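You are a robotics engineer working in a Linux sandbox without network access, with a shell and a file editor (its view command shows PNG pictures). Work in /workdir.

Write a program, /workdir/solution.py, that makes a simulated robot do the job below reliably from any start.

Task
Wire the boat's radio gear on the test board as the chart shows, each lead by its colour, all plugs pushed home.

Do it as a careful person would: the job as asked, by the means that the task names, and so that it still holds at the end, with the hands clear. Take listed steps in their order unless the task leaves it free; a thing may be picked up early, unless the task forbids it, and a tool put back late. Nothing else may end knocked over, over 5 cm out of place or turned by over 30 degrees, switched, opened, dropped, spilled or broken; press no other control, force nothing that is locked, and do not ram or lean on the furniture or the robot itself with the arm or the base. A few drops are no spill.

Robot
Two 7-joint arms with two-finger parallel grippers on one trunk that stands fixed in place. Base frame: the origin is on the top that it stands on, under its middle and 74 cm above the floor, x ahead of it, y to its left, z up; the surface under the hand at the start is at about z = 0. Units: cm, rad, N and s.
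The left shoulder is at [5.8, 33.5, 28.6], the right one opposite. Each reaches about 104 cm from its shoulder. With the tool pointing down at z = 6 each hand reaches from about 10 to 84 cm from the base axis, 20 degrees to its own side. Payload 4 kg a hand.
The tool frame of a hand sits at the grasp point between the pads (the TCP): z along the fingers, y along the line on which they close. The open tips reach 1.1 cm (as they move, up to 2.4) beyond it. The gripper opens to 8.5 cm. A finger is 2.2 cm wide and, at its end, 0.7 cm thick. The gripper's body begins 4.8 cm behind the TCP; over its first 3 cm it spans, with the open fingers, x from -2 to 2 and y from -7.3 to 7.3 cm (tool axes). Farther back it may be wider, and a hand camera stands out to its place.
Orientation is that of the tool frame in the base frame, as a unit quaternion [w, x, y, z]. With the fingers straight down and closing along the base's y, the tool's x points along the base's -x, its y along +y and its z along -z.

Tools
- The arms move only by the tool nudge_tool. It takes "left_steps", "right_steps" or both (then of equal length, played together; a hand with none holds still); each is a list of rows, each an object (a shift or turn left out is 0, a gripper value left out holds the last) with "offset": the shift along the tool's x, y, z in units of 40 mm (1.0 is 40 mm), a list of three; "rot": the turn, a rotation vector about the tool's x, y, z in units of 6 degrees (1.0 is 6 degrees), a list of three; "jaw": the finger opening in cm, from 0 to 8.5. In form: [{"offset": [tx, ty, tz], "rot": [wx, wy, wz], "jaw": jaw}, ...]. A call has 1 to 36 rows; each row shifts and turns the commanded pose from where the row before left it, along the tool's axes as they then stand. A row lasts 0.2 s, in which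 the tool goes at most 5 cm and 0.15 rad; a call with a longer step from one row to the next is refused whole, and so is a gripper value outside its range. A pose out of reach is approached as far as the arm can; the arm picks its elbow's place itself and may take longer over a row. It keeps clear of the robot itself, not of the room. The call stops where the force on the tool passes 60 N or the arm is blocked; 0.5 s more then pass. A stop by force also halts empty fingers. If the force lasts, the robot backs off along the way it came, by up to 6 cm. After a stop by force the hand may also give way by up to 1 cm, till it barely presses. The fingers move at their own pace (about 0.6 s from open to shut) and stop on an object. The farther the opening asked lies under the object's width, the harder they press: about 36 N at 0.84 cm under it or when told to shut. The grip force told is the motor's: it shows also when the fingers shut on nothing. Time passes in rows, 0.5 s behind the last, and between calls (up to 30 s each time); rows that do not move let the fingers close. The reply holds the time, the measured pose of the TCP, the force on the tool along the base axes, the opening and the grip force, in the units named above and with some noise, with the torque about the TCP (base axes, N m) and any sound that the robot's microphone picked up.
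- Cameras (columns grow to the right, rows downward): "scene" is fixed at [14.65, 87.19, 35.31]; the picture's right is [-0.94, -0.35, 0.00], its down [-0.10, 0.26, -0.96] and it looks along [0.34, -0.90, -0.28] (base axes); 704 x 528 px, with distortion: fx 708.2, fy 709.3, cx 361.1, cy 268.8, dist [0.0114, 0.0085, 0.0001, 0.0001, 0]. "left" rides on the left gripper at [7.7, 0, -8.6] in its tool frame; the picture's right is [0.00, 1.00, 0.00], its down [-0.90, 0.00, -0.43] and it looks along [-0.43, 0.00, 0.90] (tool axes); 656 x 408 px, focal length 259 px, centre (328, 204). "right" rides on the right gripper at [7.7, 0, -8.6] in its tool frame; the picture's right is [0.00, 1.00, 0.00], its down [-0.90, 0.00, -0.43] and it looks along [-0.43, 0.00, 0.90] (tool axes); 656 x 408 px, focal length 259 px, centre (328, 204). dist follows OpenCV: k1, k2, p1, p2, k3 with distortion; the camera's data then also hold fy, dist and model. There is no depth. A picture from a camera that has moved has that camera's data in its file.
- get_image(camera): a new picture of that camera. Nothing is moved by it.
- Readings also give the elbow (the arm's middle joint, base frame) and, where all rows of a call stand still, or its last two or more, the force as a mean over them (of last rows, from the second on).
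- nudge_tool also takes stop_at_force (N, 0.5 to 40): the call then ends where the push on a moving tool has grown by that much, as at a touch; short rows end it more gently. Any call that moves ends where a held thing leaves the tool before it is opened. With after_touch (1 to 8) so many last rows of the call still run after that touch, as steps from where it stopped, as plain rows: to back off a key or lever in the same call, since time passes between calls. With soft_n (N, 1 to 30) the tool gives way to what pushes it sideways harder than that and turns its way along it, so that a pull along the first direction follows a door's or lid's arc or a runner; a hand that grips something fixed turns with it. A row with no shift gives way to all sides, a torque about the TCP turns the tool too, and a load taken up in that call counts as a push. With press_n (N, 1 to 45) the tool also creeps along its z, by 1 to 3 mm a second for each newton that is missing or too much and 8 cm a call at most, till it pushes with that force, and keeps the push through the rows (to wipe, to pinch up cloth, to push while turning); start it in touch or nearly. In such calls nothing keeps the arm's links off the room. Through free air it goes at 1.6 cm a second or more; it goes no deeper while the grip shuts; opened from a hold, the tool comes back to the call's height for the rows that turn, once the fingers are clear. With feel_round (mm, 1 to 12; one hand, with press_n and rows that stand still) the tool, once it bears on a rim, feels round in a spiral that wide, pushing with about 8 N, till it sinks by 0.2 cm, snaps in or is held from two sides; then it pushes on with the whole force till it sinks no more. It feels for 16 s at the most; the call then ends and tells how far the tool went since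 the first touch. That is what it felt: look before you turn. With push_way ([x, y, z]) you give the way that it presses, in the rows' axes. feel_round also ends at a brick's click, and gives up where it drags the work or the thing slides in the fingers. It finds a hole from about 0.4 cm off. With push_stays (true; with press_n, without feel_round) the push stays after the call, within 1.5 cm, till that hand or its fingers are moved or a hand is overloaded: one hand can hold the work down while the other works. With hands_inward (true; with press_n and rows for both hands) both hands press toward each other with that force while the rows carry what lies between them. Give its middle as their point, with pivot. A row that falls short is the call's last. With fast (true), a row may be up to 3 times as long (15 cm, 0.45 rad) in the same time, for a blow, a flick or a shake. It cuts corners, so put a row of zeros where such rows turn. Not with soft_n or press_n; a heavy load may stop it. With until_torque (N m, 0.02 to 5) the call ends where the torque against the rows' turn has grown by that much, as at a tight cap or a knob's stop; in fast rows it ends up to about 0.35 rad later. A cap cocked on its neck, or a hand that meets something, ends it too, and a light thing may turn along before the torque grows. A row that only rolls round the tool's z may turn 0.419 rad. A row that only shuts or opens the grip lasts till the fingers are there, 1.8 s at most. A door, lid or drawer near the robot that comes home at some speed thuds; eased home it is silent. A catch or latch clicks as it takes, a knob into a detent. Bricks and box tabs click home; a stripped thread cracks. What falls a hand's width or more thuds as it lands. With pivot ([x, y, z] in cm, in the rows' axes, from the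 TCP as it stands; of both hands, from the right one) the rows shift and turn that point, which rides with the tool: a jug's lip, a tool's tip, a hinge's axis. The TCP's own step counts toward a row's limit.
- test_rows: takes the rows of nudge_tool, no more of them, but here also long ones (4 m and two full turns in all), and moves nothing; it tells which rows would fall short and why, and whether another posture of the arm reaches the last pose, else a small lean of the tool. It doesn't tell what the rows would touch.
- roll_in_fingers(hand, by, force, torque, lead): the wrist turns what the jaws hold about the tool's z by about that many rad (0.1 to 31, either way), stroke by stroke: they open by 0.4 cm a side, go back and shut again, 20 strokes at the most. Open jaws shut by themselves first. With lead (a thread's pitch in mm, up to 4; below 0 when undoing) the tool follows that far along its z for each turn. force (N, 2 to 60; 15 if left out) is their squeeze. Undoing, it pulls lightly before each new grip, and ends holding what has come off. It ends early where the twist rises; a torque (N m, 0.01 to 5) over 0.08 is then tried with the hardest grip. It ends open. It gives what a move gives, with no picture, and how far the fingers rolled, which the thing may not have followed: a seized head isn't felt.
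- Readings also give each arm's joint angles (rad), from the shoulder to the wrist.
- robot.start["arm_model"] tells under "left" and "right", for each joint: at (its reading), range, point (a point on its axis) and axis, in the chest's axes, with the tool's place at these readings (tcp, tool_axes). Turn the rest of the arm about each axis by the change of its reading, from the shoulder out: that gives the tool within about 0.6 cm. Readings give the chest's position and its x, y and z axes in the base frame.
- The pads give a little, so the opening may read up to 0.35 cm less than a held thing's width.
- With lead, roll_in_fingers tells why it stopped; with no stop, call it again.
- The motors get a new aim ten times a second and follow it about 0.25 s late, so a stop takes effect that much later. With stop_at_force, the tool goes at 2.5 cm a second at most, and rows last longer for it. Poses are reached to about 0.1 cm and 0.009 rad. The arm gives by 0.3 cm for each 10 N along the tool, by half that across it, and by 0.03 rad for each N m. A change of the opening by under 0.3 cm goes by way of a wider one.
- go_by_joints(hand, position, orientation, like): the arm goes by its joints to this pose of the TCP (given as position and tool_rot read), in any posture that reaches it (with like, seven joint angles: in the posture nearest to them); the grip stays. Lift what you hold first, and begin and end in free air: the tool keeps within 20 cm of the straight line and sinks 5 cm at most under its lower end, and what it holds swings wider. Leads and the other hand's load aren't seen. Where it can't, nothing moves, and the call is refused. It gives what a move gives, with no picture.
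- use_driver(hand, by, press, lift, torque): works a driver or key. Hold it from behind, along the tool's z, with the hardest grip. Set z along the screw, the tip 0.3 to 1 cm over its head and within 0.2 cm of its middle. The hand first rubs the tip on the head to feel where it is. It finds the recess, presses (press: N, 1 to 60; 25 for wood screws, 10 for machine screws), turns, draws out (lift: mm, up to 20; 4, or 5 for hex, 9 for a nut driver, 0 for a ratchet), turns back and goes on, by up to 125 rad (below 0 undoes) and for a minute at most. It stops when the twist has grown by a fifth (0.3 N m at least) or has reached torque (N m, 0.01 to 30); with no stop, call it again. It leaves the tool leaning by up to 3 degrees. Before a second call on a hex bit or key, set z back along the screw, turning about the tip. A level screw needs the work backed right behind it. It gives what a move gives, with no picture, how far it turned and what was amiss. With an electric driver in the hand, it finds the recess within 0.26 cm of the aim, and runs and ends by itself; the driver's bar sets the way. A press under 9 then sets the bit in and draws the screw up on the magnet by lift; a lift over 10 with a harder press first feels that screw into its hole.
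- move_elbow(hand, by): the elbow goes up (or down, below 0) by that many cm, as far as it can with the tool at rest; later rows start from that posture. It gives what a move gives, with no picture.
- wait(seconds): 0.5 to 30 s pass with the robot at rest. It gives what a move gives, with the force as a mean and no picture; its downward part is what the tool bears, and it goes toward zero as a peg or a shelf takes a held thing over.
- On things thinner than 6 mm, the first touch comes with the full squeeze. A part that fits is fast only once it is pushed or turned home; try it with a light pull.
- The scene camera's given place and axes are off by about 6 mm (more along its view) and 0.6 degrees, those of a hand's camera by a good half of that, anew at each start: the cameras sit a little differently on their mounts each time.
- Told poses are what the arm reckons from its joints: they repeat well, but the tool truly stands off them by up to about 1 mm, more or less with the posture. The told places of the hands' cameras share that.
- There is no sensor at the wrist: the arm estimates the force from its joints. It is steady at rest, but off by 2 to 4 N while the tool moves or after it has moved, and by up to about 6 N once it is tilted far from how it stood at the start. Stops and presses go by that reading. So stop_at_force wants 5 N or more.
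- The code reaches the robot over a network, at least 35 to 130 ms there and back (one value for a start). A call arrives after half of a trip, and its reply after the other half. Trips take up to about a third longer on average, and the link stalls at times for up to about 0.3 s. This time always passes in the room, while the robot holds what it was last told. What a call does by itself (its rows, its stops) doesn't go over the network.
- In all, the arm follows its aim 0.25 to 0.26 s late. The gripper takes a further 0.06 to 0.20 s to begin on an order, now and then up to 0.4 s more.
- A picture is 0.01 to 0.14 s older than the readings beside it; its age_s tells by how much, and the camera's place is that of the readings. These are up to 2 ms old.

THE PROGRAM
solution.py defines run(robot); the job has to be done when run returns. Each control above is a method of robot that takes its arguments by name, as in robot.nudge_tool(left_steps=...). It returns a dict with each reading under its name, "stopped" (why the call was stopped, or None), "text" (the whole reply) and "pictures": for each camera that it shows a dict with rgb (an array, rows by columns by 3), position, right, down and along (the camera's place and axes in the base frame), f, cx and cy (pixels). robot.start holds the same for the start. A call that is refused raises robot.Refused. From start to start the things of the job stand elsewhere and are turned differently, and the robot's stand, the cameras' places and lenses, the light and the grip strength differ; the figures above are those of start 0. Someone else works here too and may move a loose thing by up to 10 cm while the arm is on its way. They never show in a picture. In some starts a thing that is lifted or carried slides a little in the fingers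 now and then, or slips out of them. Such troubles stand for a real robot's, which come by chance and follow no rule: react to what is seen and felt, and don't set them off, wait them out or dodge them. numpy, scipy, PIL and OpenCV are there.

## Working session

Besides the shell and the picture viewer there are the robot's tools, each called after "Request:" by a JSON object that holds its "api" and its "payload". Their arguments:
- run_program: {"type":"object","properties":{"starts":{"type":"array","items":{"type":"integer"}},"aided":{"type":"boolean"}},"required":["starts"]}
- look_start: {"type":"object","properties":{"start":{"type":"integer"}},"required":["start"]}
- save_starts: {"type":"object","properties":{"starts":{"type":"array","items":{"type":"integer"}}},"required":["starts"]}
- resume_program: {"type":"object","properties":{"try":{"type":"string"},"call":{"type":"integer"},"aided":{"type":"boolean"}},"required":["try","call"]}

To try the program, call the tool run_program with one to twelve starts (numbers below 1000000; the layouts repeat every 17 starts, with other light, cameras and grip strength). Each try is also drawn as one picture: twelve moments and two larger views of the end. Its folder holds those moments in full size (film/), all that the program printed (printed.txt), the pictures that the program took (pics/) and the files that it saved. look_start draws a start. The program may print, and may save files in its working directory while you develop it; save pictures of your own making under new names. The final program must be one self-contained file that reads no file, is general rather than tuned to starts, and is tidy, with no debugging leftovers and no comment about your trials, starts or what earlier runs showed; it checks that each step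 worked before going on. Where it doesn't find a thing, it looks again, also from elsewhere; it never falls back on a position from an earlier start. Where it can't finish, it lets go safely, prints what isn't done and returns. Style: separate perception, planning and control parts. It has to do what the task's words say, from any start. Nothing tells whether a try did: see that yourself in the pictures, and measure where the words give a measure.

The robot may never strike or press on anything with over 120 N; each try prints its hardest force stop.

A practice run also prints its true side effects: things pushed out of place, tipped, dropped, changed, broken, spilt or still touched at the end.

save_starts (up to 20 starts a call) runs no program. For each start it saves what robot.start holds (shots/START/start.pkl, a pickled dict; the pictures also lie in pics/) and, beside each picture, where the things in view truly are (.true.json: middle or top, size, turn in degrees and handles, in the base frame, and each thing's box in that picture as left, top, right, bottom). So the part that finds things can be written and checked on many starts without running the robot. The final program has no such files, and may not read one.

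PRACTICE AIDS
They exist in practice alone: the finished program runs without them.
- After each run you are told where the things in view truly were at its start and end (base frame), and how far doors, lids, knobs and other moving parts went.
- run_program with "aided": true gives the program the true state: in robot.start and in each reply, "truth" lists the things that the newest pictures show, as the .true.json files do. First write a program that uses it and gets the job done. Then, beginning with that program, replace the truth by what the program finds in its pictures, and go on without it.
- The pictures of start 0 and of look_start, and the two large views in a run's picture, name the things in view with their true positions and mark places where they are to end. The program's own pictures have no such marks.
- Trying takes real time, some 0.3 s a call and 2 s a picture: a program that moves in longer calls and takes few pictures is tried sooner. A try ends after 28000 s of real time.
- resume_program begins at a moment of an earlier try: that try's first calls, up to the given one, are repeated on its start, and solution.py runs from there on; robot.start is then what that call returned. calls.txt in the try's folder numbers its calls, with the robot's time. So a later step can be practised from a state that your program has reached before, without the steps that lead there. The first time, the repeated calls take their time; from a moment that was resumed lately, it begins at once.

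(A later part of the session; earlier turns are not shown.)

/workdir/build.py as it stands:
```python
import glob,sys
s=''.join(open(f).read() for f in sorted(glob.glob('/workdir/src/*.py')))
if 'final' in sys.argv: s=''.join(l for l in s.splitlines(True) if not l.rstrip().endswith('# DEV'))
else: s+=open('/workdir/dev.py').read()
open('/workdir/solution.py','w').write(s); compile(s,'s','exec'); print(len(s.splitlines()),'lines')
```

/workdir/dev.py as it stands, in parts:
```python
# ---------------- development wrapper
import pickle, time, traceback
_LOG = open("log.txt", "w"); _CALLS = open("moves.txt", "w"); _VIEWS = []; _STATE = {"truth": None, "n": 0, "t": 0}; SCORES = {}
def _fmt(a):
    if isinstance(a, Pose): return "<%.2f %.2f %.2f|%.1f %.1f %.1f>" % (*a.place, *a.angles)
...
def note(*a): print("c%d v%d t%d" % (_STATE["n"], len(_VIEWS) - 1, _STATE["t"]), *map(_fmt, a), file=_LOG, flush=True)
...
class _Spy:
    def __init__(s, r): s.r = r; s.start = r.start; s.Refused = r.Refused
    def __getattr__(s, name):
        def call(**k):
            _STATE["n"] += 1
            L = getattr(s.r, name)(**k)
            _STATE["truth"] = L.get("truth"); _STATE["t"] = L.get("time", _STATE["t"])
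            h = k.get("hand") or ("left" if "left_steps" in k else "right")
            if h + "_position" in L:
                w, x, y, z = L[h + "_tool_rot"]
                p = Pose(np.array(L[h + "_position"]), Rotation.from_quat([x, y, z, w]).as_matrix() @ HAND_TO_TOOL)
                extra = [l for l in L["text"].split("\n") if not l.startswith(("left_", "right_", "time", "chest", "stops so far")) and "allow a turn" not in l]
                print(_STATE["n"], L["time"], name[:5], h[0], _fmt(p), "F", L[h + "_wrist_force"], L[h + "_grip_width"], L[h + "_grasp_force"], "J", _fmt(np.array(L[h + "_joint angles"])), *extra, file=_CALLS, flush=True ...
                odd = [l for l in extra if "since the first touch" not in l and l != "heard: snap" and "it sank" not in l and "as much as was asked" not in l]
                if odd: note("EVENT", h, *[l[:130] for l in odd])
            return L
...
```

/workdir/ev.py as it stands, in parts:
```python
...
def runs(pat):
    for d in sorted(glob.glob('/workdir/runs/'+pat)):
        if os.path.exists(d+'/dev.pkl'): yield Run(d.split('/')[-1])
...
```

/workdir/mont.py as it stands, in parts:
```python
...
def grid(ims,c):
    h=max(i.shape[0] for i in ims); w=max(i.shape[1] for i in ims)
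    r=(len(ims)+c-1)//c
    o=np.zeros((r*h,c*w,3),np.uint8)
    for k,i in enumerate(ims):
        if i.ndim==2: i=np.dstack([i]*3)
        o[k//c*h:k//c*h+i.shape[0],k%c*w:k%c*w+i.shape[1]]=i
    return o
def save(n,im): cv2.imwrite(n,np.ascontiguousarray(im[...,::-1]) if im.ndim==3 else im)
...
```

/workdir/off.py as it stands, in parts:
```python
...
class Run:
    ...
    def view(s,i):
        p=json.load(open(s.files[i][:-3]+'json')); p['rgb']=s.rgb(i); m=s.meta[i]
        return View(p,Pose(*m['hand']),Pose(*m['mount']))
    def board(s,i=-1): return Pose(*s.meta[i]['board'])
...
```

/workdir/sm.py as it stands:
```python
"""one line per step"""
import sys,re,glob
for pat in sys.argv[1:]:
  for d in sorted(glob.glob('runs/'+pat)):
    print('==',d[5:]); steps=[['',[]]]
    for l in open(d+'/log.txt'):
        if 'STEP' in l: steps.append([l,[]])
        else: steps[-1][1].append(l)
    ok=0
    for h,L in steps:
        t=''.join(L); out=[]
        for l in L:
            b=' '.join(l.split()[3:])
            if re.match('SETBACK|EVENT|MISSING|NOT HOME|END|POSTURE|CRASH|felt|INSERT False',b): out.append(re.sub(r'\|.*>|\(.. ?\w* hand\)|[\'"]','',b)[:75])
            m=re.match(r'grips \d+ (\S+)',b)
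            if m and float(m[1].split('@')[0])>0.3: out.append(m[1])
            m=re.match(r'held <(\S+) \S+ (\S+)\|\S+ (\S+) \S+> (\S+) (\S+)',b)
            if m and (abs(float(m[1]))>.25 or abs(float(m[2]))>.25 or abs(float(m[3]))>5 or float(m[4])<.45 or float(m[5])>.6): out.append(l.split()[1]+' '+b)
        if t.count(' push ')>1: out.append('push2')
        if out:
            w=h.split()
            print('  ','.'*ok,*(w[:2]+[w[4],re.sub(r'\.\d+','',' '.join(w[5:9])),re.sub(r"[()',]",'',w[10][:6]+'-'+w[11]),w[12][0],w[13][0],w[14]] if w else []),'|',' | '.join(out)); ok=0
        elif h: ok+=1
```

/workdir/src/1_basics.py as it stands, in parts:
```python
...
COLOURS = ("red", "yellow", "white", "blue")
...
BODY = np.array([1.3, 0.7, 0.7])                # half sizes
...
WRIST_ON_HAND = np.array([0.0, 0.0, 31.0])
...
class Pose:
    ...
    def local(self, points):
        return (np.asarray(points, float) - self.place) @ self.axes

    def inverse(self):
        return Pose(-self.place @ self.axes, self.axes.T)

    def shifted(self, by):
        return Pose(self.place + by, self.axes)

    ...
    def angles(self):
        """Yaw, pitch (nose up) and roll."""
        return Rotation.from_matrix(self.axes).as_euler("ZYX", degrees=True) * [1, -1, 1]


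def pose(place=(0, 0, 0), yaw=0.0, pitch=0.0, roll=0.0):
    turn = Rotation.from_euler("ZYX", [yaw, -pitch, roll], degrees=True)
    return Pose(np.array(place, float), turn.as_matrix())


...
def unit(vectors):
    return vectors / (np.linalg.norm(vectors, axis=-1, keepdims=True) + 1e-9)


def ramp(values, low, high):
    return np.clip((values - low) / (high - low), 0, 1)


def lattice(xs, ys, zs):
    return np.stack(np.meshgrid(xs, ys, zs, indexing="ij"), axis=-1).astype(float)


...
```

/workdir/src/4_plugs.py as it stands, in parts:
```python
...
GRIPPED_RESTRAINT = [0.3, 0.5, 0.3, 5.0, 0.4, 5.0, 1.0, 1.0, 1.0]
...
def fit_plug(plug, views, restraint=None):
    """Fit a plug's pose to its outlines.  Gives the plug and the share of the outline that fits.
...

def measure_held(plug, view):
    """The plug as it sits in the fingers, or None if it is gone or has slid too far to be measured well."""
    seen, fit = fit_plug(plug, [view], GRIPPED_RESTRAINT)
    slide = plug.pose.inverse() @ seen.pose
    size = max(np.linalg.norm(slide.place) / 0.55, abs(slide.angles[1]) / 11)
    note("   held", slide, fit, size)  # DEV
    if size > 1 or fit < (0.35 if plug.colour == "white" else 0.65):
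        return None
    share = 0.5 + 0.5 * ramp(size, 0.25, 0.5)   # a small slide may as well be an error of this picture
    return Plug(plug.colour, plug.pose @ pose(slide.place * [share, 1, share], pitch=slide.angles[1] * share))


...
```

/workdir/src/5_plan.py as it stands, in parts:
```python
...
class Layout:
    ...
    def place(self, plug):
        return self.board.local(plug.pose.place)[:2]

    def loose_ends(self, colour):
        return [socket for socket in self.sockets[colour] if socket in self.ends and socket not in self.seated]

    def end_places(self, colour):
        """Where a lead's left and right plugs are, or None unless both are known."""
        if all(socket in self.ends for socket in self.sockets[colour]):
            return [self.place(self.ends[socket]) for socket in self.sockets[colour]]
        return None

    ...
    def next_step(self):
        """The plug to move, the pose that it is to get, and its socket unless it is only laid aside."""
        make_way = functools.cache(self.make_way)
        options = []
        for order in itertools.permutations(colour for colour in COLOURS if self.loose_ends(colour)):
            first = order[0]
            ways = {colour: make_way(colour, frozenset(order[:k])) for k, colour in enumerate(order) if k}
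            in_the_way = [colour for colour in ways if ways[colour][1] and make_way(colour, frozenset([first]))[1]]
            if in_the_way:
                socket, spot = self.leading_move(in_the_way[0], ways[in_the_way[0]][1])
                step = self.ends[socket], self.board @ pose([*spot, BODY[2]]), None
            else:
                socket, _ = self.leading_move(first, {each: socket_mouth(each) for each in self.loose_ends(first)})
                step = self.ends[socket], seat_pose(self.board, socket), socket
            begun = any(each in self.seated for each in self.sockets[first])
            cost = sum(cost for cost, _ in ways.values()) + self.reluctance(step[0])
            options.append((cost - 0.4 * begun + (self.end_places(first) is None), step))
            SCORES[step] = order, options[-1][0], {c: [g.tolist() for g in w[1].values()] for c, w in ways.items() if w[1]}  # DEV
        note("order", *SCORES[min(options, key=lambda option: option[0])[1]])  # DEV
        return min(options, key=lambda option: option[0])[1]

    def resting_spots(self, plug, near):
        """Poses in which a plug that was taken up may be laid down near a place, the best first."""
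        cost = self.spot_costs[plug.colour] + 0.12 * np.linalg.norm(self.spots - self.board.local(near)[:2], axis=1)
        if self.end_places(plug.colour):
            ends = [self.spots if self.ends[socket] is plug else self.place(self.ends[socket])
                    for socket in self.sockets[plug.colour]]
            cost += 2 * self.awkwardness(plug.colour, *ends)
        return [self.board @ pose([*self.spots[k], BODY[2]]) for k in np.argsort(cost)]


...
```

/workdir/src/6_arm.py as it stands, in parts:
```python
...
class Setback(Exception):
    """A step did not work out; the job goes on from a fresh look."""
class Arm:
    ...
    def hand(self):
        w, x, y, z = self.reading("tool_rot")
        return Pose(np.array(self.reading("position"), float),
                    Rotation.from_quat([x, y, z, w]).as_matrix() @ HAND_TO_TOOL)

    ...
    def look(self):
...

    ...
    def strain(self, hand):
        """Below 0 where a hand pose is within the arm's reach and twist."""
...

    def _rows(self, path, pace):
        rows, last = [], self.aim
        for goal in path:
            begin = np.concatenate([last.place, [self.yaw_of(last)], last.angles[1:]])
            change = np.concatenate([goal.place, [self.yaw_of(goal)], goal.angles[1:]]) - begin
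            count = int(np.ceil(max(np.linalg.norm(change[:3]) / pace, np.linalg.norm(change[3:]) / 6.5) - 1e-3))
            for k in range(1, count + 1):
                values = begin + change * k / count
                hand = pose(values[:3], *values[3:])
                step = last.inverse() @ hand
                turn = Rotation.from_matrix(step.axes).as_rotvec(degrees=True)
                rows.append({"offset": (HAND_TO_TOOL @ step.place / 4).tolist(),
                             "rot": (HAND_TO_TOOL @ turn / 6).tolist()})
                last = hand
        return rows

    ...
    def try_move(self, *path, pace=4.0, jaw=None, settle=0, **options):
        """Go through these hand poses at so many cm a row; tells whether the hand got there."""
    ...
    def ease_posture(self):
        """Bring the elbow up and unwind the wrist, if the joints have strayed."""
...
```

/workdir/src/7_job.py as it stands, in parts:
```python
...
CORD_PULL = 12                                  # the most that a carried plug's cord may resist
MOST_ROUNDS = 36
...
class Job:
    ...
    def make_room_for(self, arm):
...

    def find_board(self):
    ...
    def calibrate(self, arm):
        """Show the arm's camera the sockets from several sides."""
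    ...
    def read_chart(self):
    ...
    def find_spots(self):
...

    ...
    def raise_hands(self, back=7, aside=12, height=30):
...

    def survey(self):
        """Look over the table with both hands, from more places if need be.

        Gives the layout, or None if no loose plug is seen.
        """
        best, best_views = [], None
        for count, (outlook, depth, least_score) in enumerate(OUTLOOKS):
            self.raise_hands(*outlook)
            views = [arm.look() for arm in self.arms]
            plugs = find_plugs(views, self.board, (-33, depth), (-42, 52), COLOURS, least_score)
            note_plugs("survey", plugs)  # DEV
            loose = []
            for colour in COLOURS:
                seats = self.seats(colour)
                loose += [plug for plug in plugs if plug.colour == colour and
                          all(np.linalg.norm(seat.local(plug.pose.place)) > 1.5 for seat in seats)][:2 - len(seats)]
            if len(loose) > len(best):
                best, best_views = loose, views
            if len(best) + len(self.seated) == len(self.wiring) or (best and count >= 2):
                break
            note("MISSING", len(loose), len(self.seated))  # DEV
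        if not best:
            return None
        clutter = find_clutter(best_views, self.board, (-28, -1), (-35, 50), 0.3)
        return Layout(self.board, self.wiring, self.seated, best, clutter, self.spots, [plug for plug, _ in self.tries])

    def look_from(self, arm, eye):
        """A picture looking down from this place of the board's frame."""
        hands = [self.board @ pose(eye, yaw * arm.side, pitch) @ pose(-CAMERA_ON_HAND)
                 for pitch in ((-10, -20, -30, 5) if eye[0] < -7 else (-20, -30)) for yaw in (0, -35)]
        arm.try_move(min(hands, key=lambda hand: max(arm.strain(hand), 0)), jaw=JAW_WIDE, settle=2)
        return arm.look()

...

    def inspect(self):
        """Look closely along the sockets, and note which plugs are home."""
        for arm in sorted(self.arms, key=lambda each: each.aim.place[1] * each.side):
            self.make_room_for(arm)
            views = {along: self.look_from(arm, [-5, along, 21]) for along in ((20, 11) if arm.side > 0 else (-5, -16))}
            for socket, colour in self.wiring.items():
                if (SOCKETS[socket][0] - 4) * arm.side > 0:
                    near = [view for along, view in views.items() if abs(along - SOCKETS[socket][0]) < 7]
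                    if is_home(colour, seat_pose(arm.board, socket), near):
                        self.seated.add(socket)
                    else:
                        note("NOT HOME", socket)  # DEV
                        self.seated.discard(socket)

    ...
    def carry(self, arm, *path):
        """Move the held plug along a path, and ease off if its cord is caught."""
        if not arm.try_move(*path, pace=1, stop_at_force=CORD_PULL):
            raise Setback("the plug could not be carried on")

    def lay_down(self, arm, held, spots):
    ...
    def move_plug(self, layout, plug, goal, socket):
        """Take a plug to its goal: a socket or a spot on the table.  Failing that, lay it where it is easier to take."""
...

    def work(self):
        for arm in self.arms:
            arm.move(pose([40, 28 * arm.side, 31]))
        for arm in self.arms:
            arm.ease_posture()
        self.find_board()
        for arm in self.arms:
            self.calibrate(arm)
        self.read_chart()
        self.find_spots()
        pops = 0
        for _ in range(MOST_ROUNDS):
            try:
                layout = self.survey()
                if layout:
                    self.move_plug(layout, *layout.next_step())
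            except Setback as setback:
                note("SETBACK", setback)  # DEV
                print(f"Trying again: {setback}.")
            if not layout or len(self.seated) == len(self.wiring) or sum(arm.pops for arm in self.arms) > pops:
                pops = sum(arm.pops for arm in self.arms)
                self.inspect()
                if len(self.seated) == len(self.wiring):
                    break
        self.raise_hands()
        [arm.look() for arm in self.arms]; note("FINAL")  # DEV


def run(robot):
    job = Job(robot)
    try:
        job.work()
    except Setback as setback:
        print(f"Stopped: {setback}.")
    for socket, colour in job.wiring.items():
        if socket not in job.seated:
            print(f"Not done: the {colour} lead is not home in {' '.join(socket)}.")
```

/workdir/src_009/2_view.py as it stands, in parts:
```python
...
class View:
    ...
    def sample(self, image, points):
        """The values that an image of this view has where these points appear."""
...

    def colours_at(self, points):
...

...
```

```bash
cd /workdir && cp -r src src_011 && python3 - <<'E'
def edit(f):
    global s,name
    if name: open(name,'w').write(s)
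    name=f and 'src/'+f
    if f: s=open(name).read()
name=None
def rep(a,b):
    global s
    assert s.count(a)==1,(a,s.count(a))
    s=s.replace(a,b)
def between(a,b,new):
    global s
    i=s.index(a); j=s.index(b,i); s=s[:i]+new+s[j:]
edit('4_plugs.py')
rep('''def measure_held(''','''def find_crossings(view, board, xs, ys):
    """Where cords cross on the table within a rectangle of the board's frame: (x, upper colour, lower colour)."""
    step = 0.12
    places = lattice(np.arange(xs[0] - 2, xs[1] + 2, step), np.arange(ys[0] - 2, ys[1] + 2, step), [0.45])[:, :, 0]
    red, yellow, white, blue = np.moveaxis(view.colours_at(board(places)), 2, 0)[:len(COLOURS)]
    fringe = white * ramp(ndimage.maximum_filter(blue, 5), 0.05, 0.25)      # blurred blue looks white
    plan = np.dstack([red, yellow, white - fringe, blue + fringe]).astype(np.float32)
    passing = np.zeros_like(plan)               # high where a cord lies to both sides of a place
    for angle in np.radians(np.arange(0, 180, 7.5)):
        ray = np.zeros((27, 27), np.float32)
        for reach in range(6, 14):
            ray[13 + round(reach * np.cos(angle)), 13 + round(reach * np.sin(angle))] += 1 / 8
        passing = np.maximum(passing, cv2.filter2D(plan, -1, ray) * cv2.filter2D(plan, -1, cv2.flip(ray, -1)))
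    crossings = []
    for one, other in itertools.combinations(range(len(COLOURS)), 2):
        both = ndimage.gaussian_filter(np.sqrt(passing[..., one] * passing[..., other]), 1)
        for peak in map(tuple, np.argwhere((both == ndimage.maximum_filter(both, 21)) & (both > 0.3))):
            x, y, _ = places[peak]
            shown = red[peak], yellow[peak], white[peak], 2 * blue[peak]
            note("crossing", COLOURS[one][0] + COLOURS[other][0], round(x), round(y), both[peak], shown[one] - shown[other])  # DEV
            if ys[0] <= y < ys[1] and abs(shown[one] - shown[other]) > 0.15:
                upper, lower = (one, other) if shown[one] > shown[other] else (other, one)
                crossings.append((x, COLOURS[upper], COLOURS[lower]))
    return crossings


def measure_held(''')
between('''    """The plug as it sits in the fingers''','''    share = 0.5''','''    """The plug as it sits in the fingers, or None if it has slid too far to be pushed in well."""
    seen, fit = fit_plug(plug, [view], GRIPPED_RESTRAINT)
    slide = plug.pose.inverse() @ seen.pose
    size = max(np.linalg.norm(slide.place) / 0.55, abs(slide.angles[1]) / 11)
    note("   held", slide, fit, size)  # DEV
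    if size > 1 or fit < (0.15 if plug.colour == "white" else 0.5):
        return None
''')
edit('5_plan.py')
rep('''    def resting_spots(''','''    def unhooking(self, crossings):
        """Moves that part loose leads hooked through each other, each as (end, other end, side).

        The two inner plugs are laid side by side, and then each in turn is lifted over the other.
        """
        moves = []
        whole = [colour for colour in COLOURS if len(self.loose_ends(colour)) == 2]
        whole.sort(key=lambda colour: -sum(self.end_places(colour))[1])
        for left, right in itertools.combinations(whole, 2):
            uppers = [upper for _, upper, lower in sorted(crossings) if {upper, lower} == {left, right}]
            first, second, side = self.sockets[left][1], self.sockets[right][0], 1
            if uppers == [right, left]:
                first, second, side = second, first, -1
            if uppers in ([left, right], [right, left]):
                moves += [(first, second, side), (second, first, side), (first, second, side)]
        return moves

    def step_beside(self, end, other, side):
        """The step that lays one plug to that side of another."""
        x, y = min(self.place(self.ends[end])[0], -6), self.place(self.ends[other])[1] + 3.8 * side
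        return self.ends[end], self.board @ pose([x, y, BODY[2]]), None

    def resting_spots(''')
edit('6_arm.py')
rep('''    def _rows(''','''    def drawn_in(self, hand):
        """A hand pose moved level toward the shoulder, as far as is needed to reach it."""
        wrist = hand(WRIST_ON_HAND) - self.shoulder
        return hand.shifted(-unit(wrist * [1, 1, 0]) * max(0, np.linalg.norm(wrist) - self.WRIST_RANGE[1] - 2))

    def _rows(''')
edit('7_job.py')
rep("arm.try_move(min(hands, key=lambda hand: max(arm.strain(hand), 0)), jaw","arm.try_move(arm.drawn_in(min(hands, key=lambda hand: max(arm.strain(hand), 0))), jaw")
rep('''        if not arm.try_move(*path, pace=1, stop_at_force=CORD_PULL):
            raise Setback("the plug could not be carried on")
''','''        arrived = arm.try_move(*path, pace=1, stop_at_force=CORD_PULL)
        if not arm.holding:
            raise Setback("the plug slipped out of the fingers")
        if not arrived:
            raise Setback("the plug could not be carried all the way")
''')
rep('''along a path, and ease off if its cord is caught''','''along a path, stopping if its cord is caught''')
between("    def work(self):","def run(",'''    def get_ready(self):
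        for arm in self.arms:
            arm.try_move(pose([40, 28 * arm.side, 31]))
        for arm in self.arms:
            arm.ease_posture()
        self.find_board()
        for arm in self.arms:
            self.calibrate(arm)
        self.read_chart()
        self.find_spots()

    def attempt(self, layout, step):
        """Carry out a step; tells whether it went through."""
        try:
            self.move_plug(layout, *step)
        except Setback as setback:
            note("SETBACK", setback)  # DEV
            print(f"The {step[0].colour} lead needs another look: {setback}.")
            return False
        return True

    def unhook_leads(self):
        self.raise_hands()
        crossings = [crossing for arm, ys in zip(self.arms, ((2, 48), (-38, 2)))
                     for crossing in find_crossings(arm.look(), self.board, (-30, -3), ys)]
        layout = self.survey()
        for end, other, side in layout.unhooking(crossings):
            for _ in range(3):
                done = {end, other} <= set(layout.ends) and self.attempt(layout, layout.step_beside(end, other, side))
                layout = self.survey()
                if done:
                    break

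    def wire_leads(self):
        for _ in range(MOST_ROUNDS):
            pops = sum(arm.pops for arm in self.arms)
            layout = self.survey()
            step = layout.next_step()
            if step:
                self.attempt(layout, step)
            if not step or self.seated == set(self.wiring) or sum(arm.pops for arm in self.arms) > pops:
                self.inspect()
                if self.seated == set(self.wiring):
                    return


''')
between('''        """Look over the table with both''','''        for count''','''        """Look over the table with both hands, from more places if need be, and give the layout."""
        best, best_views = [], None
''')
rep("            if len(loose) > len(best):","            if not best_views or len(loose) > len(best):")
rep('''        if not best:
            return None
''','')
rep('''        job.work()
    except Setback as setback:
        print(f"Stopped: {setback}.")
''','''        job.get_ready()
        job.unhook_leads()
        job.wire_leads()
    except Setback as setback:
        print(f"The wiring is not finished: {setback}.")
    if job.board:
        job.raise_hands()
    [arm.look() for arm in job.arms]; note("FINAL")  # DEV
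''')
edit('5_plan.py')
rep('''        note("order", *SCORES[min(options, key=lambda option: option[0])[1]])  # DEV
        return min(options, key=lambda option: option[0])[1]''','''        options and note("order", *SCORES[min(options, key=lambda option: option[0])[1]])  # DEV
        return min(options, key=lambda option: option[0])[1] if options else None''')
edit(None)
s=open('dev.py').read()
rep('''            L = getattr(s.r, name)(**k)
''','''            key = [q for q in k if q.endswith("_steps")]
            drop = DROP and key and k.get("stop_at_force") in (CORD_PULL, None) and _STATE.get(key[0]) and len(k[key[0]]) > 2 and k[key[0]][0].get("offset") and s.rng.random() < DROP
            if drop:
                rows = k[key[0]]; k = {key[0]: rows[:min(28, s.rng.integers(1, len(rows) + 1))] + [{"jaw": 2.6}, {}, {}, {}, {}, {}]}
                s.r.nudge_tool(**k); k = {key[0]: [{"jaw": 0}, {}]}
            L = getattr(s.r, name)(**k)
            if drop: L = dict(L, stopped="the held thing left the tool"); note("EVENT injected drop")
            for q in key: _STATE[q] = L[q[:-5] + "grasp_force"] > 3 and L[q[:-5] + "grip_width"] > 0.1
''')
rep("s.Refused = r.Refused","s.Refused = r.Refused; s.rng = np.random.default_rng(int(np.sum(r.start['pictures']['left']['rgb'])))")
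rep("import pickle, time, traceback\n","import pickle, time, traceback\nDROP = 0\n")
open('dev.py','w').write(s)
s=open('build.py').read()
rep("else: s+=open('/workdir/dev.py').read()","else: s+=open('/workdir/dev.py').read().replace('DROP = 0','DROP = '+(sys.argv[1:] or ['0'])[0])")
open('build.py','w').write(s)
E
cat > ed.py <<'E'
class F:
    def __init__(s,f): s.f=f; s.s=open(f).read()
    def __enter__(s): return s
    def __exit__(s,t,*a):
        if t is None: open(s.f,'w').write(s.s)
    def rep(s,a,b):
        assert s.s.count(a)==1,(a,s.s.count(a)); s.s=s.s.replace(a,b)
    def between(s,a,b,new):
        i=s.s.index(a); j=s.s.index(b,i); s.s=s.s[:i]+new+s.s[j:]
E
cat > cr.py <<'E'
from ev import *
R=sorted([r for p in sys.argv[1:] for r in runs(p)],key=lambda r:int(r.dir.split('start')[1])%17)
last=None
for r in R:
    iv=[int(m[1]) for l in open(r.dir+'/log.txt') if (m:=re.match(r'c\d+ v(\d+) t\d+ STEP',l))][0]
    o=[]; off.note=lambda *a:o.append('%s(%d,%d)%.2f%+.1f'%a[1:])
    for k,ys in ((iv-1,(2,48)),(iv,(-38,2))): find_crossings(r.view(k),r.board(),(-30,-3),ys)
    n=int(r.dir.split('start')[1])
    print(('\n%d:'%(n%17) if n%17!=last else ' |'),*o,end=''); last=n%17
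E
time python3 cr.py '00[789]*' '01*'
```

```text
0: |
1: | |
2: ry(-19,25)0.69-1.0 | ry(-19,25)0.65-1.0
3: ry(-20,24)0.46-1.0 | ry(-20,24)0.70-0.9 | ry(-20,24)0.71-0.9
4: |
5: |
6: ry(-20,12)0.62-1.0 | ry(-20,11)0.53-1.0 | ry(-20,12)0.56-1.0
7: ry(-20,14)0.65-1.0 | ry(-21,14)0.64-1.0
8: | |
9: rw(-21,5)0.58+1.0 rw(-12,4)0.65+1.0 | rw(-21,5)0.58+0.8 rw(-12,4)0.70+0.6 | rw(-21,5)0.47+0.6 rw(-12,4)0.65+0.9 | rw(-21,5)0.59+0.9 rw(-12,4)0.66+0.7
10: | |
11: ry(-18,16)0.72+1.0 | ry(-18,16)0.74+1.0
12: |
13: rw(-22,9)0.42-0.8 | rw(-22,9)0.48-0.9
14: ry(-20,20)0.71-0.8 ry(-13,20)0.61+1.0 | ry(-20,20)0.75-0.6 ry(-13,20)0.72+1.0 | ry(-20,20)0.72+0.2 ry(-13,20)0.72+1.0 | ry(-21,20)0.72-0.3 ry(-13,20)0.69+1.0 | ry(-20,20)0.73-0.8 ry(-13,20)0.68+1.0 | ry(-20,20)0.62-0.8 ry(-13,20)0.46+0.9
15: rw(-20,11)0.57-1.0 | rw(-19,11)0.54-1.0
16: ry(-25,11)0.73-1.0 | ry(-25,11)0.55-0.9
real	1m9.077s
user	1m8.701s
sys	0m0.660s
```

```bash
cd /workdir && cat > t.py <<'E'
from ev import *
ims=[]
for n,c in (('007_start0',(-21,-12)),('011_start51',(-21,-12)),('011_start61',(-23,-6)),('010_start44',(-23,-6))):
    r=Run(n); b=r.board(); iv=[int(m[1]) for l in open(r.dir+'/log.txt') if (m:=re.match(r'c\d+ v(\d+) t\d+ STEP',l))][0]; v=r.view(iv)
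    g=b(lattice(c[0]-np.arange(-6,6,.05),c[1]-np.arange(-4,4,.05),[.45]))[:,:,0]
    C=v.colours_at(g); ims+=[v.sample(v.rgb,g).astype(np.uint8),np.uint8(255*np.dstack([C[...,2],C[...,2],C[...,3]]))]
save('v/a.png',grid(ims,8))
E
python3 t.py
```

```text
(no output)
```

View /workdir/v/a.png

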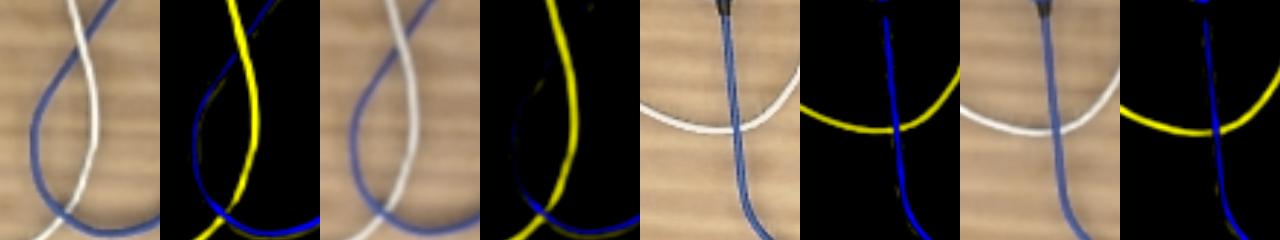

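```bash
cd /workdir && python3 - <<'E'
from ed import F
with F('src/4_plugs.py') as f:
    f.between('def find_crossings','def measure_held','''def upper_cords(view, middle, colours):
    """Which of two cords is on top at each of their crossings round a pose on the table, from back to front.

    A crossing shows as a short break in the lower cord that is filled by the upper one.
    """
    step = 0.08
    span = np.arange(-10, 10, step)
    seen = view.colours_at(middle(lattice(span, span, [0.45])[:, :, 0]))
    masks = {colour: ndimage.binary_opening(seen[..., COLOURS.index(colour)] > 0.35) for colour in colours}
    crossings = []
    for upper, lower in itertools.permutations(colours):
        pieces, count = ndimage.label(masks[lower])
        pieces_near = sum(ndimage.distance_transform_edt(pieces != k) * step < 1.2
                          for k in range(1, count + 1) if np.sum(pieces == k) * step ** 2 > 0.4)
        breaks, count = ndimage.label((pieces_near > 1) & masks[upper])
        crossings += [(np.nonzero(breaks == k)[0].mean(), upper) for k in range(1, count + 1)]
    note("crossings", colours, [(round(x * step - 10), c) for x, c in sorted(crossings)]); SCORES["masks"] = masks  # DEV
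    return [upper for _, upper in sorted(crossings)]


''')
with F('src/5_plan.py') as f:
    f.between('    def unhooking','    def step_beside','''    def neighbours(self):
        """The loose ends of two leads that lie next to each other, as (left, right), for each such pair."""
        whole = [colour for colour in COLOURS if len(self.loose_ends(colour)) == 2]
        whole.sort(key=lambda colour: -sum(self.end_places(colour))[1])
        return [(self.sockets[left][1], self.sockets[right][0]) for left, right in zip(whole, whole[1:])]

''')
with F('src/7_job.py') as f:
    f.between('    def unhook_leads','    def wire_leads','''    def unhook_leads(self):
        """Part loose leads that lie hooked through each other.

        Their inner plugs are laid side by side, and then each in turn is lifted over the other.
        """
        layout = self.survey()
        for left, right in layout.neighbours():
            if left not in layout.ends or right not in layout.ends:
                continue
            uppers = self.look_for_crossings(layout.ends[left], layout.ends[right])
            if len(uppers) != 2 or uppers[0] == uppers[1]:
                continue
            under, over, side = (left, right, 1) if uppers[0] == self.wiring[left] else (right, left, -1)
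            moves = [(under, over), (over, under), (under, over)]
            for _ in range(2 * len(moves)):
                if moves and {left, right} <= set(layout.ends):
                    if self.attempt(layout, layout.step_beside(*moves[0], side)):
                        del moves[0]
                    layout = self.survey()

''')
    f.rep('''    def inspect(self):''','''    def look_for_crossings(self, one, other):
        """The upper colours where the cords behind two plugs cross, from back to front."""
        tails = np.array([self.board.local(plug.pose([-11, 0, 0])) for plug in (one, other)])
        if np.linalg.norm(tails[0] - tails[1]) > 9 or tails[0, 1] - tails[1, 1] > 2:
            return []
        x, y, _ = tails.mean(axis=0)
        middle = self.board @ pose([x, y, 0])
        arm = max(self.arms, key=lambda each: middle.place[1] * each.side)
        self.make_room_for(arm)
        return upper_cords(self.look_from(arm, [x, y, 20]), middle, (one.colour, other.colour))

    def inspect(self):''')
E
cat > t.py <<'E'
from ev import *
off.note=lambda *a:print(a[2],end=' | ')
ims=[]
for lay,c,cols in ((0,(-21,-12),('white','blue')),(9,(-16,4),('red','white')),(14,(-16,20),('yellow','red')),(10,(-21,-6),('white','blue')),(12,(-18,-14),('white','blue'))):
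  for r in runs('01*'):
    if int(r.dir.split('start')[1])%17!=lay: continue
    b=r.board(); iv=[int(m[1]) for l in open(r.dir+'/log.txt') if (m:=re.match(r'c\d+ v(\d+) t\d+ STEP (\w+)',l)) and m[2] in cols][0]
    mid=b@pose([*c,0]); print('\n',lay,r.dir[-8:],end=' ')
    for k in (iv-(c[1]>2),min((iv+1,iv+2),key=lambda k:np.linalg.norm(r.view(k).camera.place-mid.place))):
        upper_cords(r.view(k),mid,cols); m=list(off.SCORES['masks'].values()); ims.append(np.uint8(np.dstack([m[0],m[0]|m[1],m[1]])*255)[::-2,::-2])
save('v/a.png',grid(ims,8))
E
python3 build.py && python3 t.py
```

```text
1428 lines

 0 _start51 [(-4, 'blue')] | [(4, 'white')] | 
 9 _start43 [(-5, 'red'), (4, 'red')] | [(4, 'red')] | 
 9 _start60 [(-5, 'red'), (4, 'red')] | [(4, 'red')] | 
 14 _start48 [(-4, 'yellow'), (3, 'red')] | [(3, 'red')] | 
 14 start116 [(-4, 'yellow'), (3, 'red')] | [(3, 'red')] | 
 14 _start65 [(-5, 'yellow'), (3, 'red')] | [(3, 'red')] | 
 14 _start82 [(-4, 'yellow'), (3, 'red')] | [(3, 'red')] | 
 14 _start99 [(-5, 'yellow'), (3, 'red')] | [(3, 'red')] | 
 10 _start44 [(-4, 'blue'), (-2, 'blue')] | [] | 
 10 _start61 [(-2, 'blue')] | [] | 
 12 _start46 [] | [] | 
```

```bash
cd /workdir && python3 - <<'E'
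from ed import F
with F('src/7_job.py') as f:
    f.rep("if len(uppers) != 2 or uppers[0] == uppers[1]:","if not uppers or uppers[0] == uppers[-1]:")
E
python3 build.py
```

```text
1428 lines
```

Request:
{"api": "run_program", "payload": {"starts": [68,85,133,150,77], "aided": true}}

```text
start 68: the program ran to its end; ended at 650 s after 355 calls; force stops 0; side effects: none; picture: runs/012_start68/film.png
truly, at the start (base frame, cm): red lead middle [29.0, 14.0, 0.3]; red plug middle [38.3, 19.2, 0.7], turned -86.0 degrees; red plug middle [38.9, 10.2, 0.7], turned -86.0 degrees; yellow lead middle [25.7, 31.0, 0.3]; yellow plug middle [35.9, 33.9, 0.7], turned -99.0 degrees; yellow plug middle [34.4, 25.0, 0.7], turned -99.0 degrees; white lead middle [22.5, -4.8, 0.4]; white plug middle [31.5, 3.1, 0.7], turned -78.0 degrees; white plug middle [33.2, -8.5, 0.7], turned -75.0 degrees; blue lead middle [23.6, -12.7, 0.4]; blue plug middle [34.1, -14.6, 0.7], turned -123.0 degrees; blue plug middle [29.5, -21.7, 0.7], turned -123.0 degrees; wiring chart middle [63.7, 17.3, 13.3], turned -91.0 degrees; lantern glazing middle [38.0, -42.5, 2.0], turned -90.0 degrees
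truly, at the end (base frame, cm): red lead middle [33.7, 20.9, 1.5]; red plug middle [43.2, 25.0, 3.0], turned -90.0 degrees; red plug middle [43.2, 17.0, 2.9], turned -90.0 degrees; yellow lead middle [33.8, 7.7, 1.6]; yellow plug middle [43.2, 13.5, 3.0], turned -90.0 degrees; yellow plug middle [43.2, 2.0, 3.0], turned -90.0 degrees; white lead middle [34.2, 0.5, 1.4]; white plug middle [43.4, 10.0, 3.0], turned -90.0 degrees; white plug middle [43.4, -9.0, 3.0], turned -89.0 degrees; blue lead middle [34.0, -12.6, 1.5]; blue plug middle [43.4, -5.7, 3.0], turned -90.0 degrees; blue plug middle [43.4, -19.8, 3.0], turned -90.0 degrees; wiring chart middle [63.7, 17.3, 13.3], turned -91.0 degrees; lantern glazing middle [38.0, -42.5, 2.0], turned -90.0 degrees

start 85: the program ran to its end; ended at 609 s after 336 calls; force stops 0; side effects: none; picture: runs/012_start85/film.png
truly, at the start (base frame, cm): red lead middle [29.0, 14.0, 0.3]; red plug middle [38.3, 19.2, 0.7], turned -86.0 degrees; red plug middle [38.9, 10.2, 0.7], turned -86.0 degrees; yellow lead middle [25.7, 31.0, 0.3]; yellow plug middle [35.9, 33.9, 0.7], turned -99.0 degrees; yellow plug middle [34.4, 25.0, 0.7], turned -99.0 degrees; white lead middle [22.5, -4.8, 0.4]; white plug middle [31.5, 3.1, 0.7], turned -78.0 degrees; white plug middle [33.2, -8.5, 0.7], turned -75.0 degrees; blue lead middle [23.6, -12.7, 0.4]; blue plug middle [34.1, -14.6, 0.7], turned -123.0 degrees; blue plug middle [29.5, -21.7, 0.7], turned -123.0 degrees; wiring chart middle [63.7, 17.3, 13.3], turned -91.0 degrees
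truly, at the end (base frame, cm): red lead middle [34.1, 19.0, 1.8]; red plug middle [43.2, 25.0, 3.0], turned -90.0 degrees; red plug middle [43.2, 17.0, 3.0], turned -90.0 degrees; yellow lead middle [33.9, 8.4, 1.6]; yellow plug middle [43.2, 13.5, 3.0], turned -90.0 degrees; yellow plug middle [43.2, 2.0, 3.0], turned -90.0 degrees; white lead middle [34.2, 0.5, 1.4]; white plug middle [43.4, 10.0, 3.0], turned -90.0 degrees; white plug middle [43.4, -9.0, 3.0], turned -90.0 degrees; blue lead middle [34.0, -12.6, 1.5]; blue plug middle [43.4, -5.7, 3.0], turned -90.0 degrees; blue plug middle [43.4, -19.8, 3.0], turned -90.0 degrees; wiring chart middle [63.7, 17.3, 13.3], turned -91.0 degrees; lantern glazing middle [38.0, -42.5, 2.0], turned -90.0 degrees

start 133: the program ran to its end; ended at 550 s after 317 calls; force stops 0; side effects: none; picture: runs/012_start133/film.png
truly, at the start (base frame, cm): red lead middle [27.9, 18.4, 0.4]; red plug middle [38.5, 17.7, 0.7], turned -118.0 degrees; red plug middle [34.1, 9.8, 0.7], turned -119.0 degrees; yellow lead middle [28.6, 25.2, 0.4]; yellow plug middle [35.1, 33.5, 0.7], turned -62.0 degrees; yellow plug middle [39.3, 25.5, 0.7], turned -64.0 degrees; white lead middle [26.3, -2.3, 0.3]; white plug middle [36.7, 3.1, 0.7], turned -93.0 degrees; white plug middle [35.9, -8.9, 0.7], turned -93.0 degrees; blue lead middle [27.5, -17.8, 0.3]; blue plug middle [36.9, -12.4, 0.7], turned -85.0 degrees; blue plug middle [37.7, -21.4, 0.7], turned -85.0 degrees; wiring chart middle [64.0, 0.2, 13.3], turned -90.0 degrees
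truly, at the end (base frame, cm): red lead middle [33.7, 20.9, 1.5]; red plug middle [43.1, 25.0, 3.0], turned -90.0 degrees; red plug middle [43.2, 17.0, 3.0], turned -90.0 degrees; yellow lead middle [33.9, 7.8, 1.5]; yellow plug middle [43.2, 13.5, 3.0], turned -90.0 degrees; yellow plug middle [43.2, 2.0, 3.0], turned -90.0 degrees; white lead middle [34.2, 0.5, 1.4]; white plug middle [43.4, 10.0, 3.0], turned -90.0 degrees; white plug middle [43.4, -9.0, 3.0], turned -90.0 degrees; blue lead middle [34.0, -12.7, 1.5]; blue plug middle [43.4, -5.7, 3.0], turned -90.0 degrees; blue plug middle [43.4, -19.8, 3.0], turned -90.0 degrees; wiring chart middle [64.0, 0.2, 13.3], turned -90.0 degrees; lantern glazing middle [38.0, -42.5, 2.0], turned -90.0 degrees

start 150: the program ran to its end; ended at 506 s after 298 calls; force stops 0; side effects: none; picture: runs/012_start150/film.png
truly, at the start (base frame, cm): red lead middle [27.9, 18.4, 0.4]; red plug middle [38.5, 17.7, 0.7], turned -118.0 degrees; red plug middle [34.1, 9.8, 0.7], turned -119.0 degrees; yellow lead middle [28.6, 25.2, 0.4]; yellow plug middle [35.1, 33.5, 0.7], turned -62.0 degrees; yellow plug middle [39.3, 25.5, 0.7], turned -64.0 degrees; white lead middle [26.3, -2.3, 0.3]; white plug middle [36.7, 3.1, 0.7], turned -93.0 degrees; white plug middle [35.9, -8.9, 0.7], turned -93.0 degrees; blue lead middle [27.5, -17.8, 0.3]; blue plug middle [36.9, -12.4, 0.7], turned -85.0 degrees; blue plug middle [37.7, -21.4, 0.7], turned -85.0 degrees; wiring chart middle [64.0, 0.2, 13.3], turned -90.0 degrees
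truly, at the end (base frame, cm): red lead middle [34.1, 19.0, 1.8]; red plug middle [43.2, 25.0, 3.0], turned -90.0 degrees; red plug middle [43.2, 17.0, 3.0], turned -90.0 degrees; yellow lead middle [33.9, 8.4, 1.6]; yellow plug middle [43.2, 13.5, 3.0], turned -90.0 degrees; yellow plug middle [43.2, 2.0, 3.0], turned -90.0 degrees; white lead middle [34.2, 0.5, 1.4]; white plug middle [43.4, 10.0, 3.0], turned -90.0 degrees; white plug middle [43.4, -9.0, 3.0], turned -90.0 degrees; blue lead middle [34.0, -12.7, 1.5]; blue plug middle [43.4, -5.7, 3.0], turned -90.0 degrees; blue plug middle [43.4, -19.8, 3.0], turned -90.0 degrees; wiring chart middle [64.0, 0.2, 13.3], turned -90.0 degrees; lantern glazing middle [38.0, -42.5, 2.0], turned -90.0 degrees

start 77: the program ran to its end; ended at 495 s after 277 calls; force stops 0; side effects: none; picture: runs/012_start77/film.png
truly, at the start (base frame, cm): red lead middle [23.6, -1.4, 0.6]; red plug middle [27.7, 8.7, 0.7], turned -46.0 degrees; red plug middle [33.4, 1.7, 0.7], turned -45.0 degrees; yellow lead middle [22.9, 20.9, 0.3]; yellow plug middle [31.9, 26.5, 0.7], turned -84.0 degrees; yellow plug middle [32.9, 17.5, 0.7], turned -84.0 degrees; white lead middle [21.8, -7.6, 0.3]; white plug middle [33.5, -8.6, 0.7], turned -125.0 degrees; white plug middle [26.4, -18.3, 0.7], turned -126.0 degrees; blue lead middle [20.3, -33.0, 0.3]; blue plug middle [29.9, -28.1, 0.7], turned -87.0 degrees; blue plug middle [30.3, -37.0, 0.7], turned -87.0 degrees; wiring chart middle [59.4, -0.8, 13.3], turned -91.0 degrees; lantern glazing middle [33.0, -52.5, 2.0], turned -90.0 degrees; chimney pot middle [41.0, -55.5, 0.9], turned -90.0 degrees; finial middle [41.5, -62.5, 1.1], turned -90.0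 degrees
truly, at the end (base frame, cm): red lead middle [29.1, 9.0, 1.8]; red plug middle [38.2, 15.0, 3.0], turned -90.0 degrees; red plug middle [38.2, 7.0, 3.0], turned -90.0 degrees; yellow lead middle [28.9, -1.6, 1.6]; yellow plug middle [38.2, 3.5, 3.0], turned -90.0 degrees; yellow plug middle [38.2, -8.0, 3.0], turned -90.0 degrees; white lead middle [29.2, -9.5, 1.4]; white plug middle [38.4, 0.0, 3.0], turned -90.0 degrees; white plug middle [38.4, -19.0, 3.0], turned -90.0 degrees; blue lead middle [29.0, -22.6, 1.6]; blue plug middle [38.4, -15.7, 3.0], turned -90.0 degrees; blue plug middle [38.4, -29.8, 3.0], turned -90.0 degrees; wiring chart middle [59.4, -0.8, 13.3], turned -91.0 degrees; lantern glazing middle [33.0, -52.5, 2.0], turned -90.0 degrees
```

```bash
cd /workdir && python3 sm.py '012*' | grep -v "F 0 | END real" | cut -c1-220; grep -h crossings runs/012*/log.txt; python3 top.py 012_start68:1:4 012_start133:1:4
```

```text
== 012_start133
   ..... c150 v45 white <36 3 0|-3 1 CONT-SIGNAL l F 0 | v49 held <0.03 -0.03 -0.04|-0.1 -0.8 0.1> 0.42 0.10
   .. c219 v63 yellow <34 26 0|67 -2 CONT-MOTOR l F 0 | 1.05@1.2/2.2/z2.6/r0.0
== 012_start150
== 012_start68
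   ........ c211 v61 white <32 -14 0|-66 -0 RECE-CH2 r F 0 | v65 held <0.10 -0.01 0.10|0.4 7.7 -0.1> 0.94 0.70
   . c257 v73 yellow <34 25 0|65 -1 CONT-MOTOR r F 0 | 1.34@2.6/1.4/z2.5/r0.0
== 012_start77
   ....... c198 v58 yellow <30 13 1|57 -2 CONT-MOTOR r F 0 | v62 held <-0.04 0.05 -0.08|0.2 -8.2 -0.1> 0.94 0.75
== 012_start85
   .......... c257 v73 yellow <34 23 0|60 -4 CONT-MOTOR l F 0 | v77 held <0.07 -0.07 0.01|0.2 -5.9 -0.0> 0.92 0.54
c43 v16 t72 crossings ('yellow', 'red') [(-5, 'yellow'), (2, 'red')]
c43 v16 t71 crossings ('yellow', 'red') [(-5, 'yellow'), (2, 'red')]
c43 v16 t82 crossings ('white', 'blue') [(-5, 'blue'), (4, 'white')]
c41 v16 t65 crossings ('red', 'white') [(-7, 'red'), (2, 'red')]
c43 v16 t81 crossings ('white', 'blue') [(-5, 'blue'), (4, 'white')]
```

View /workdir/v/a.png

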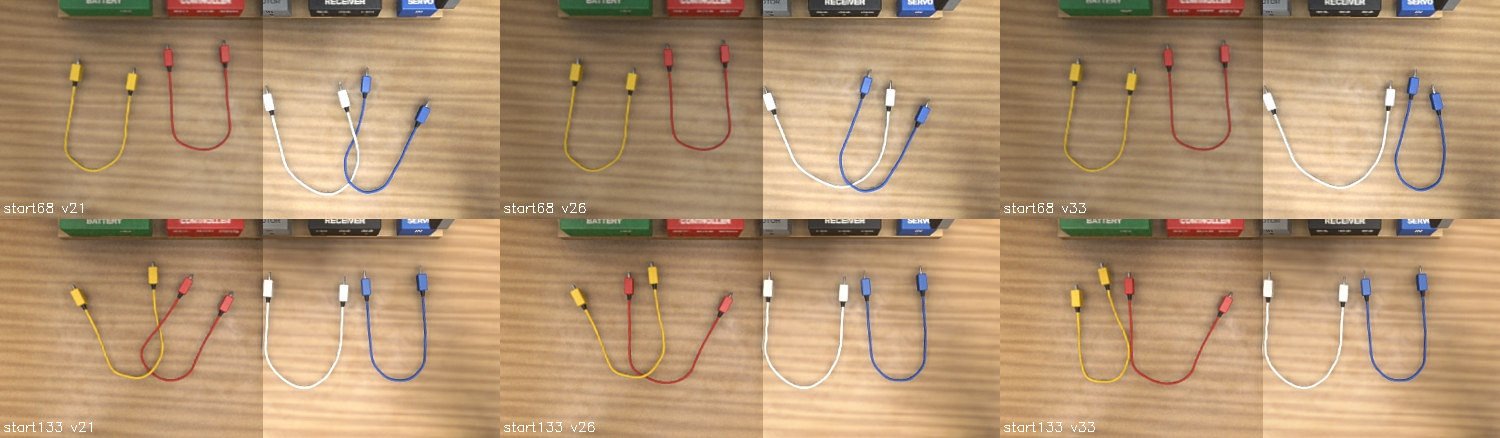

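```bash
cd /workdir && python3 build.py 0.13
```

```text
1428 lines
```

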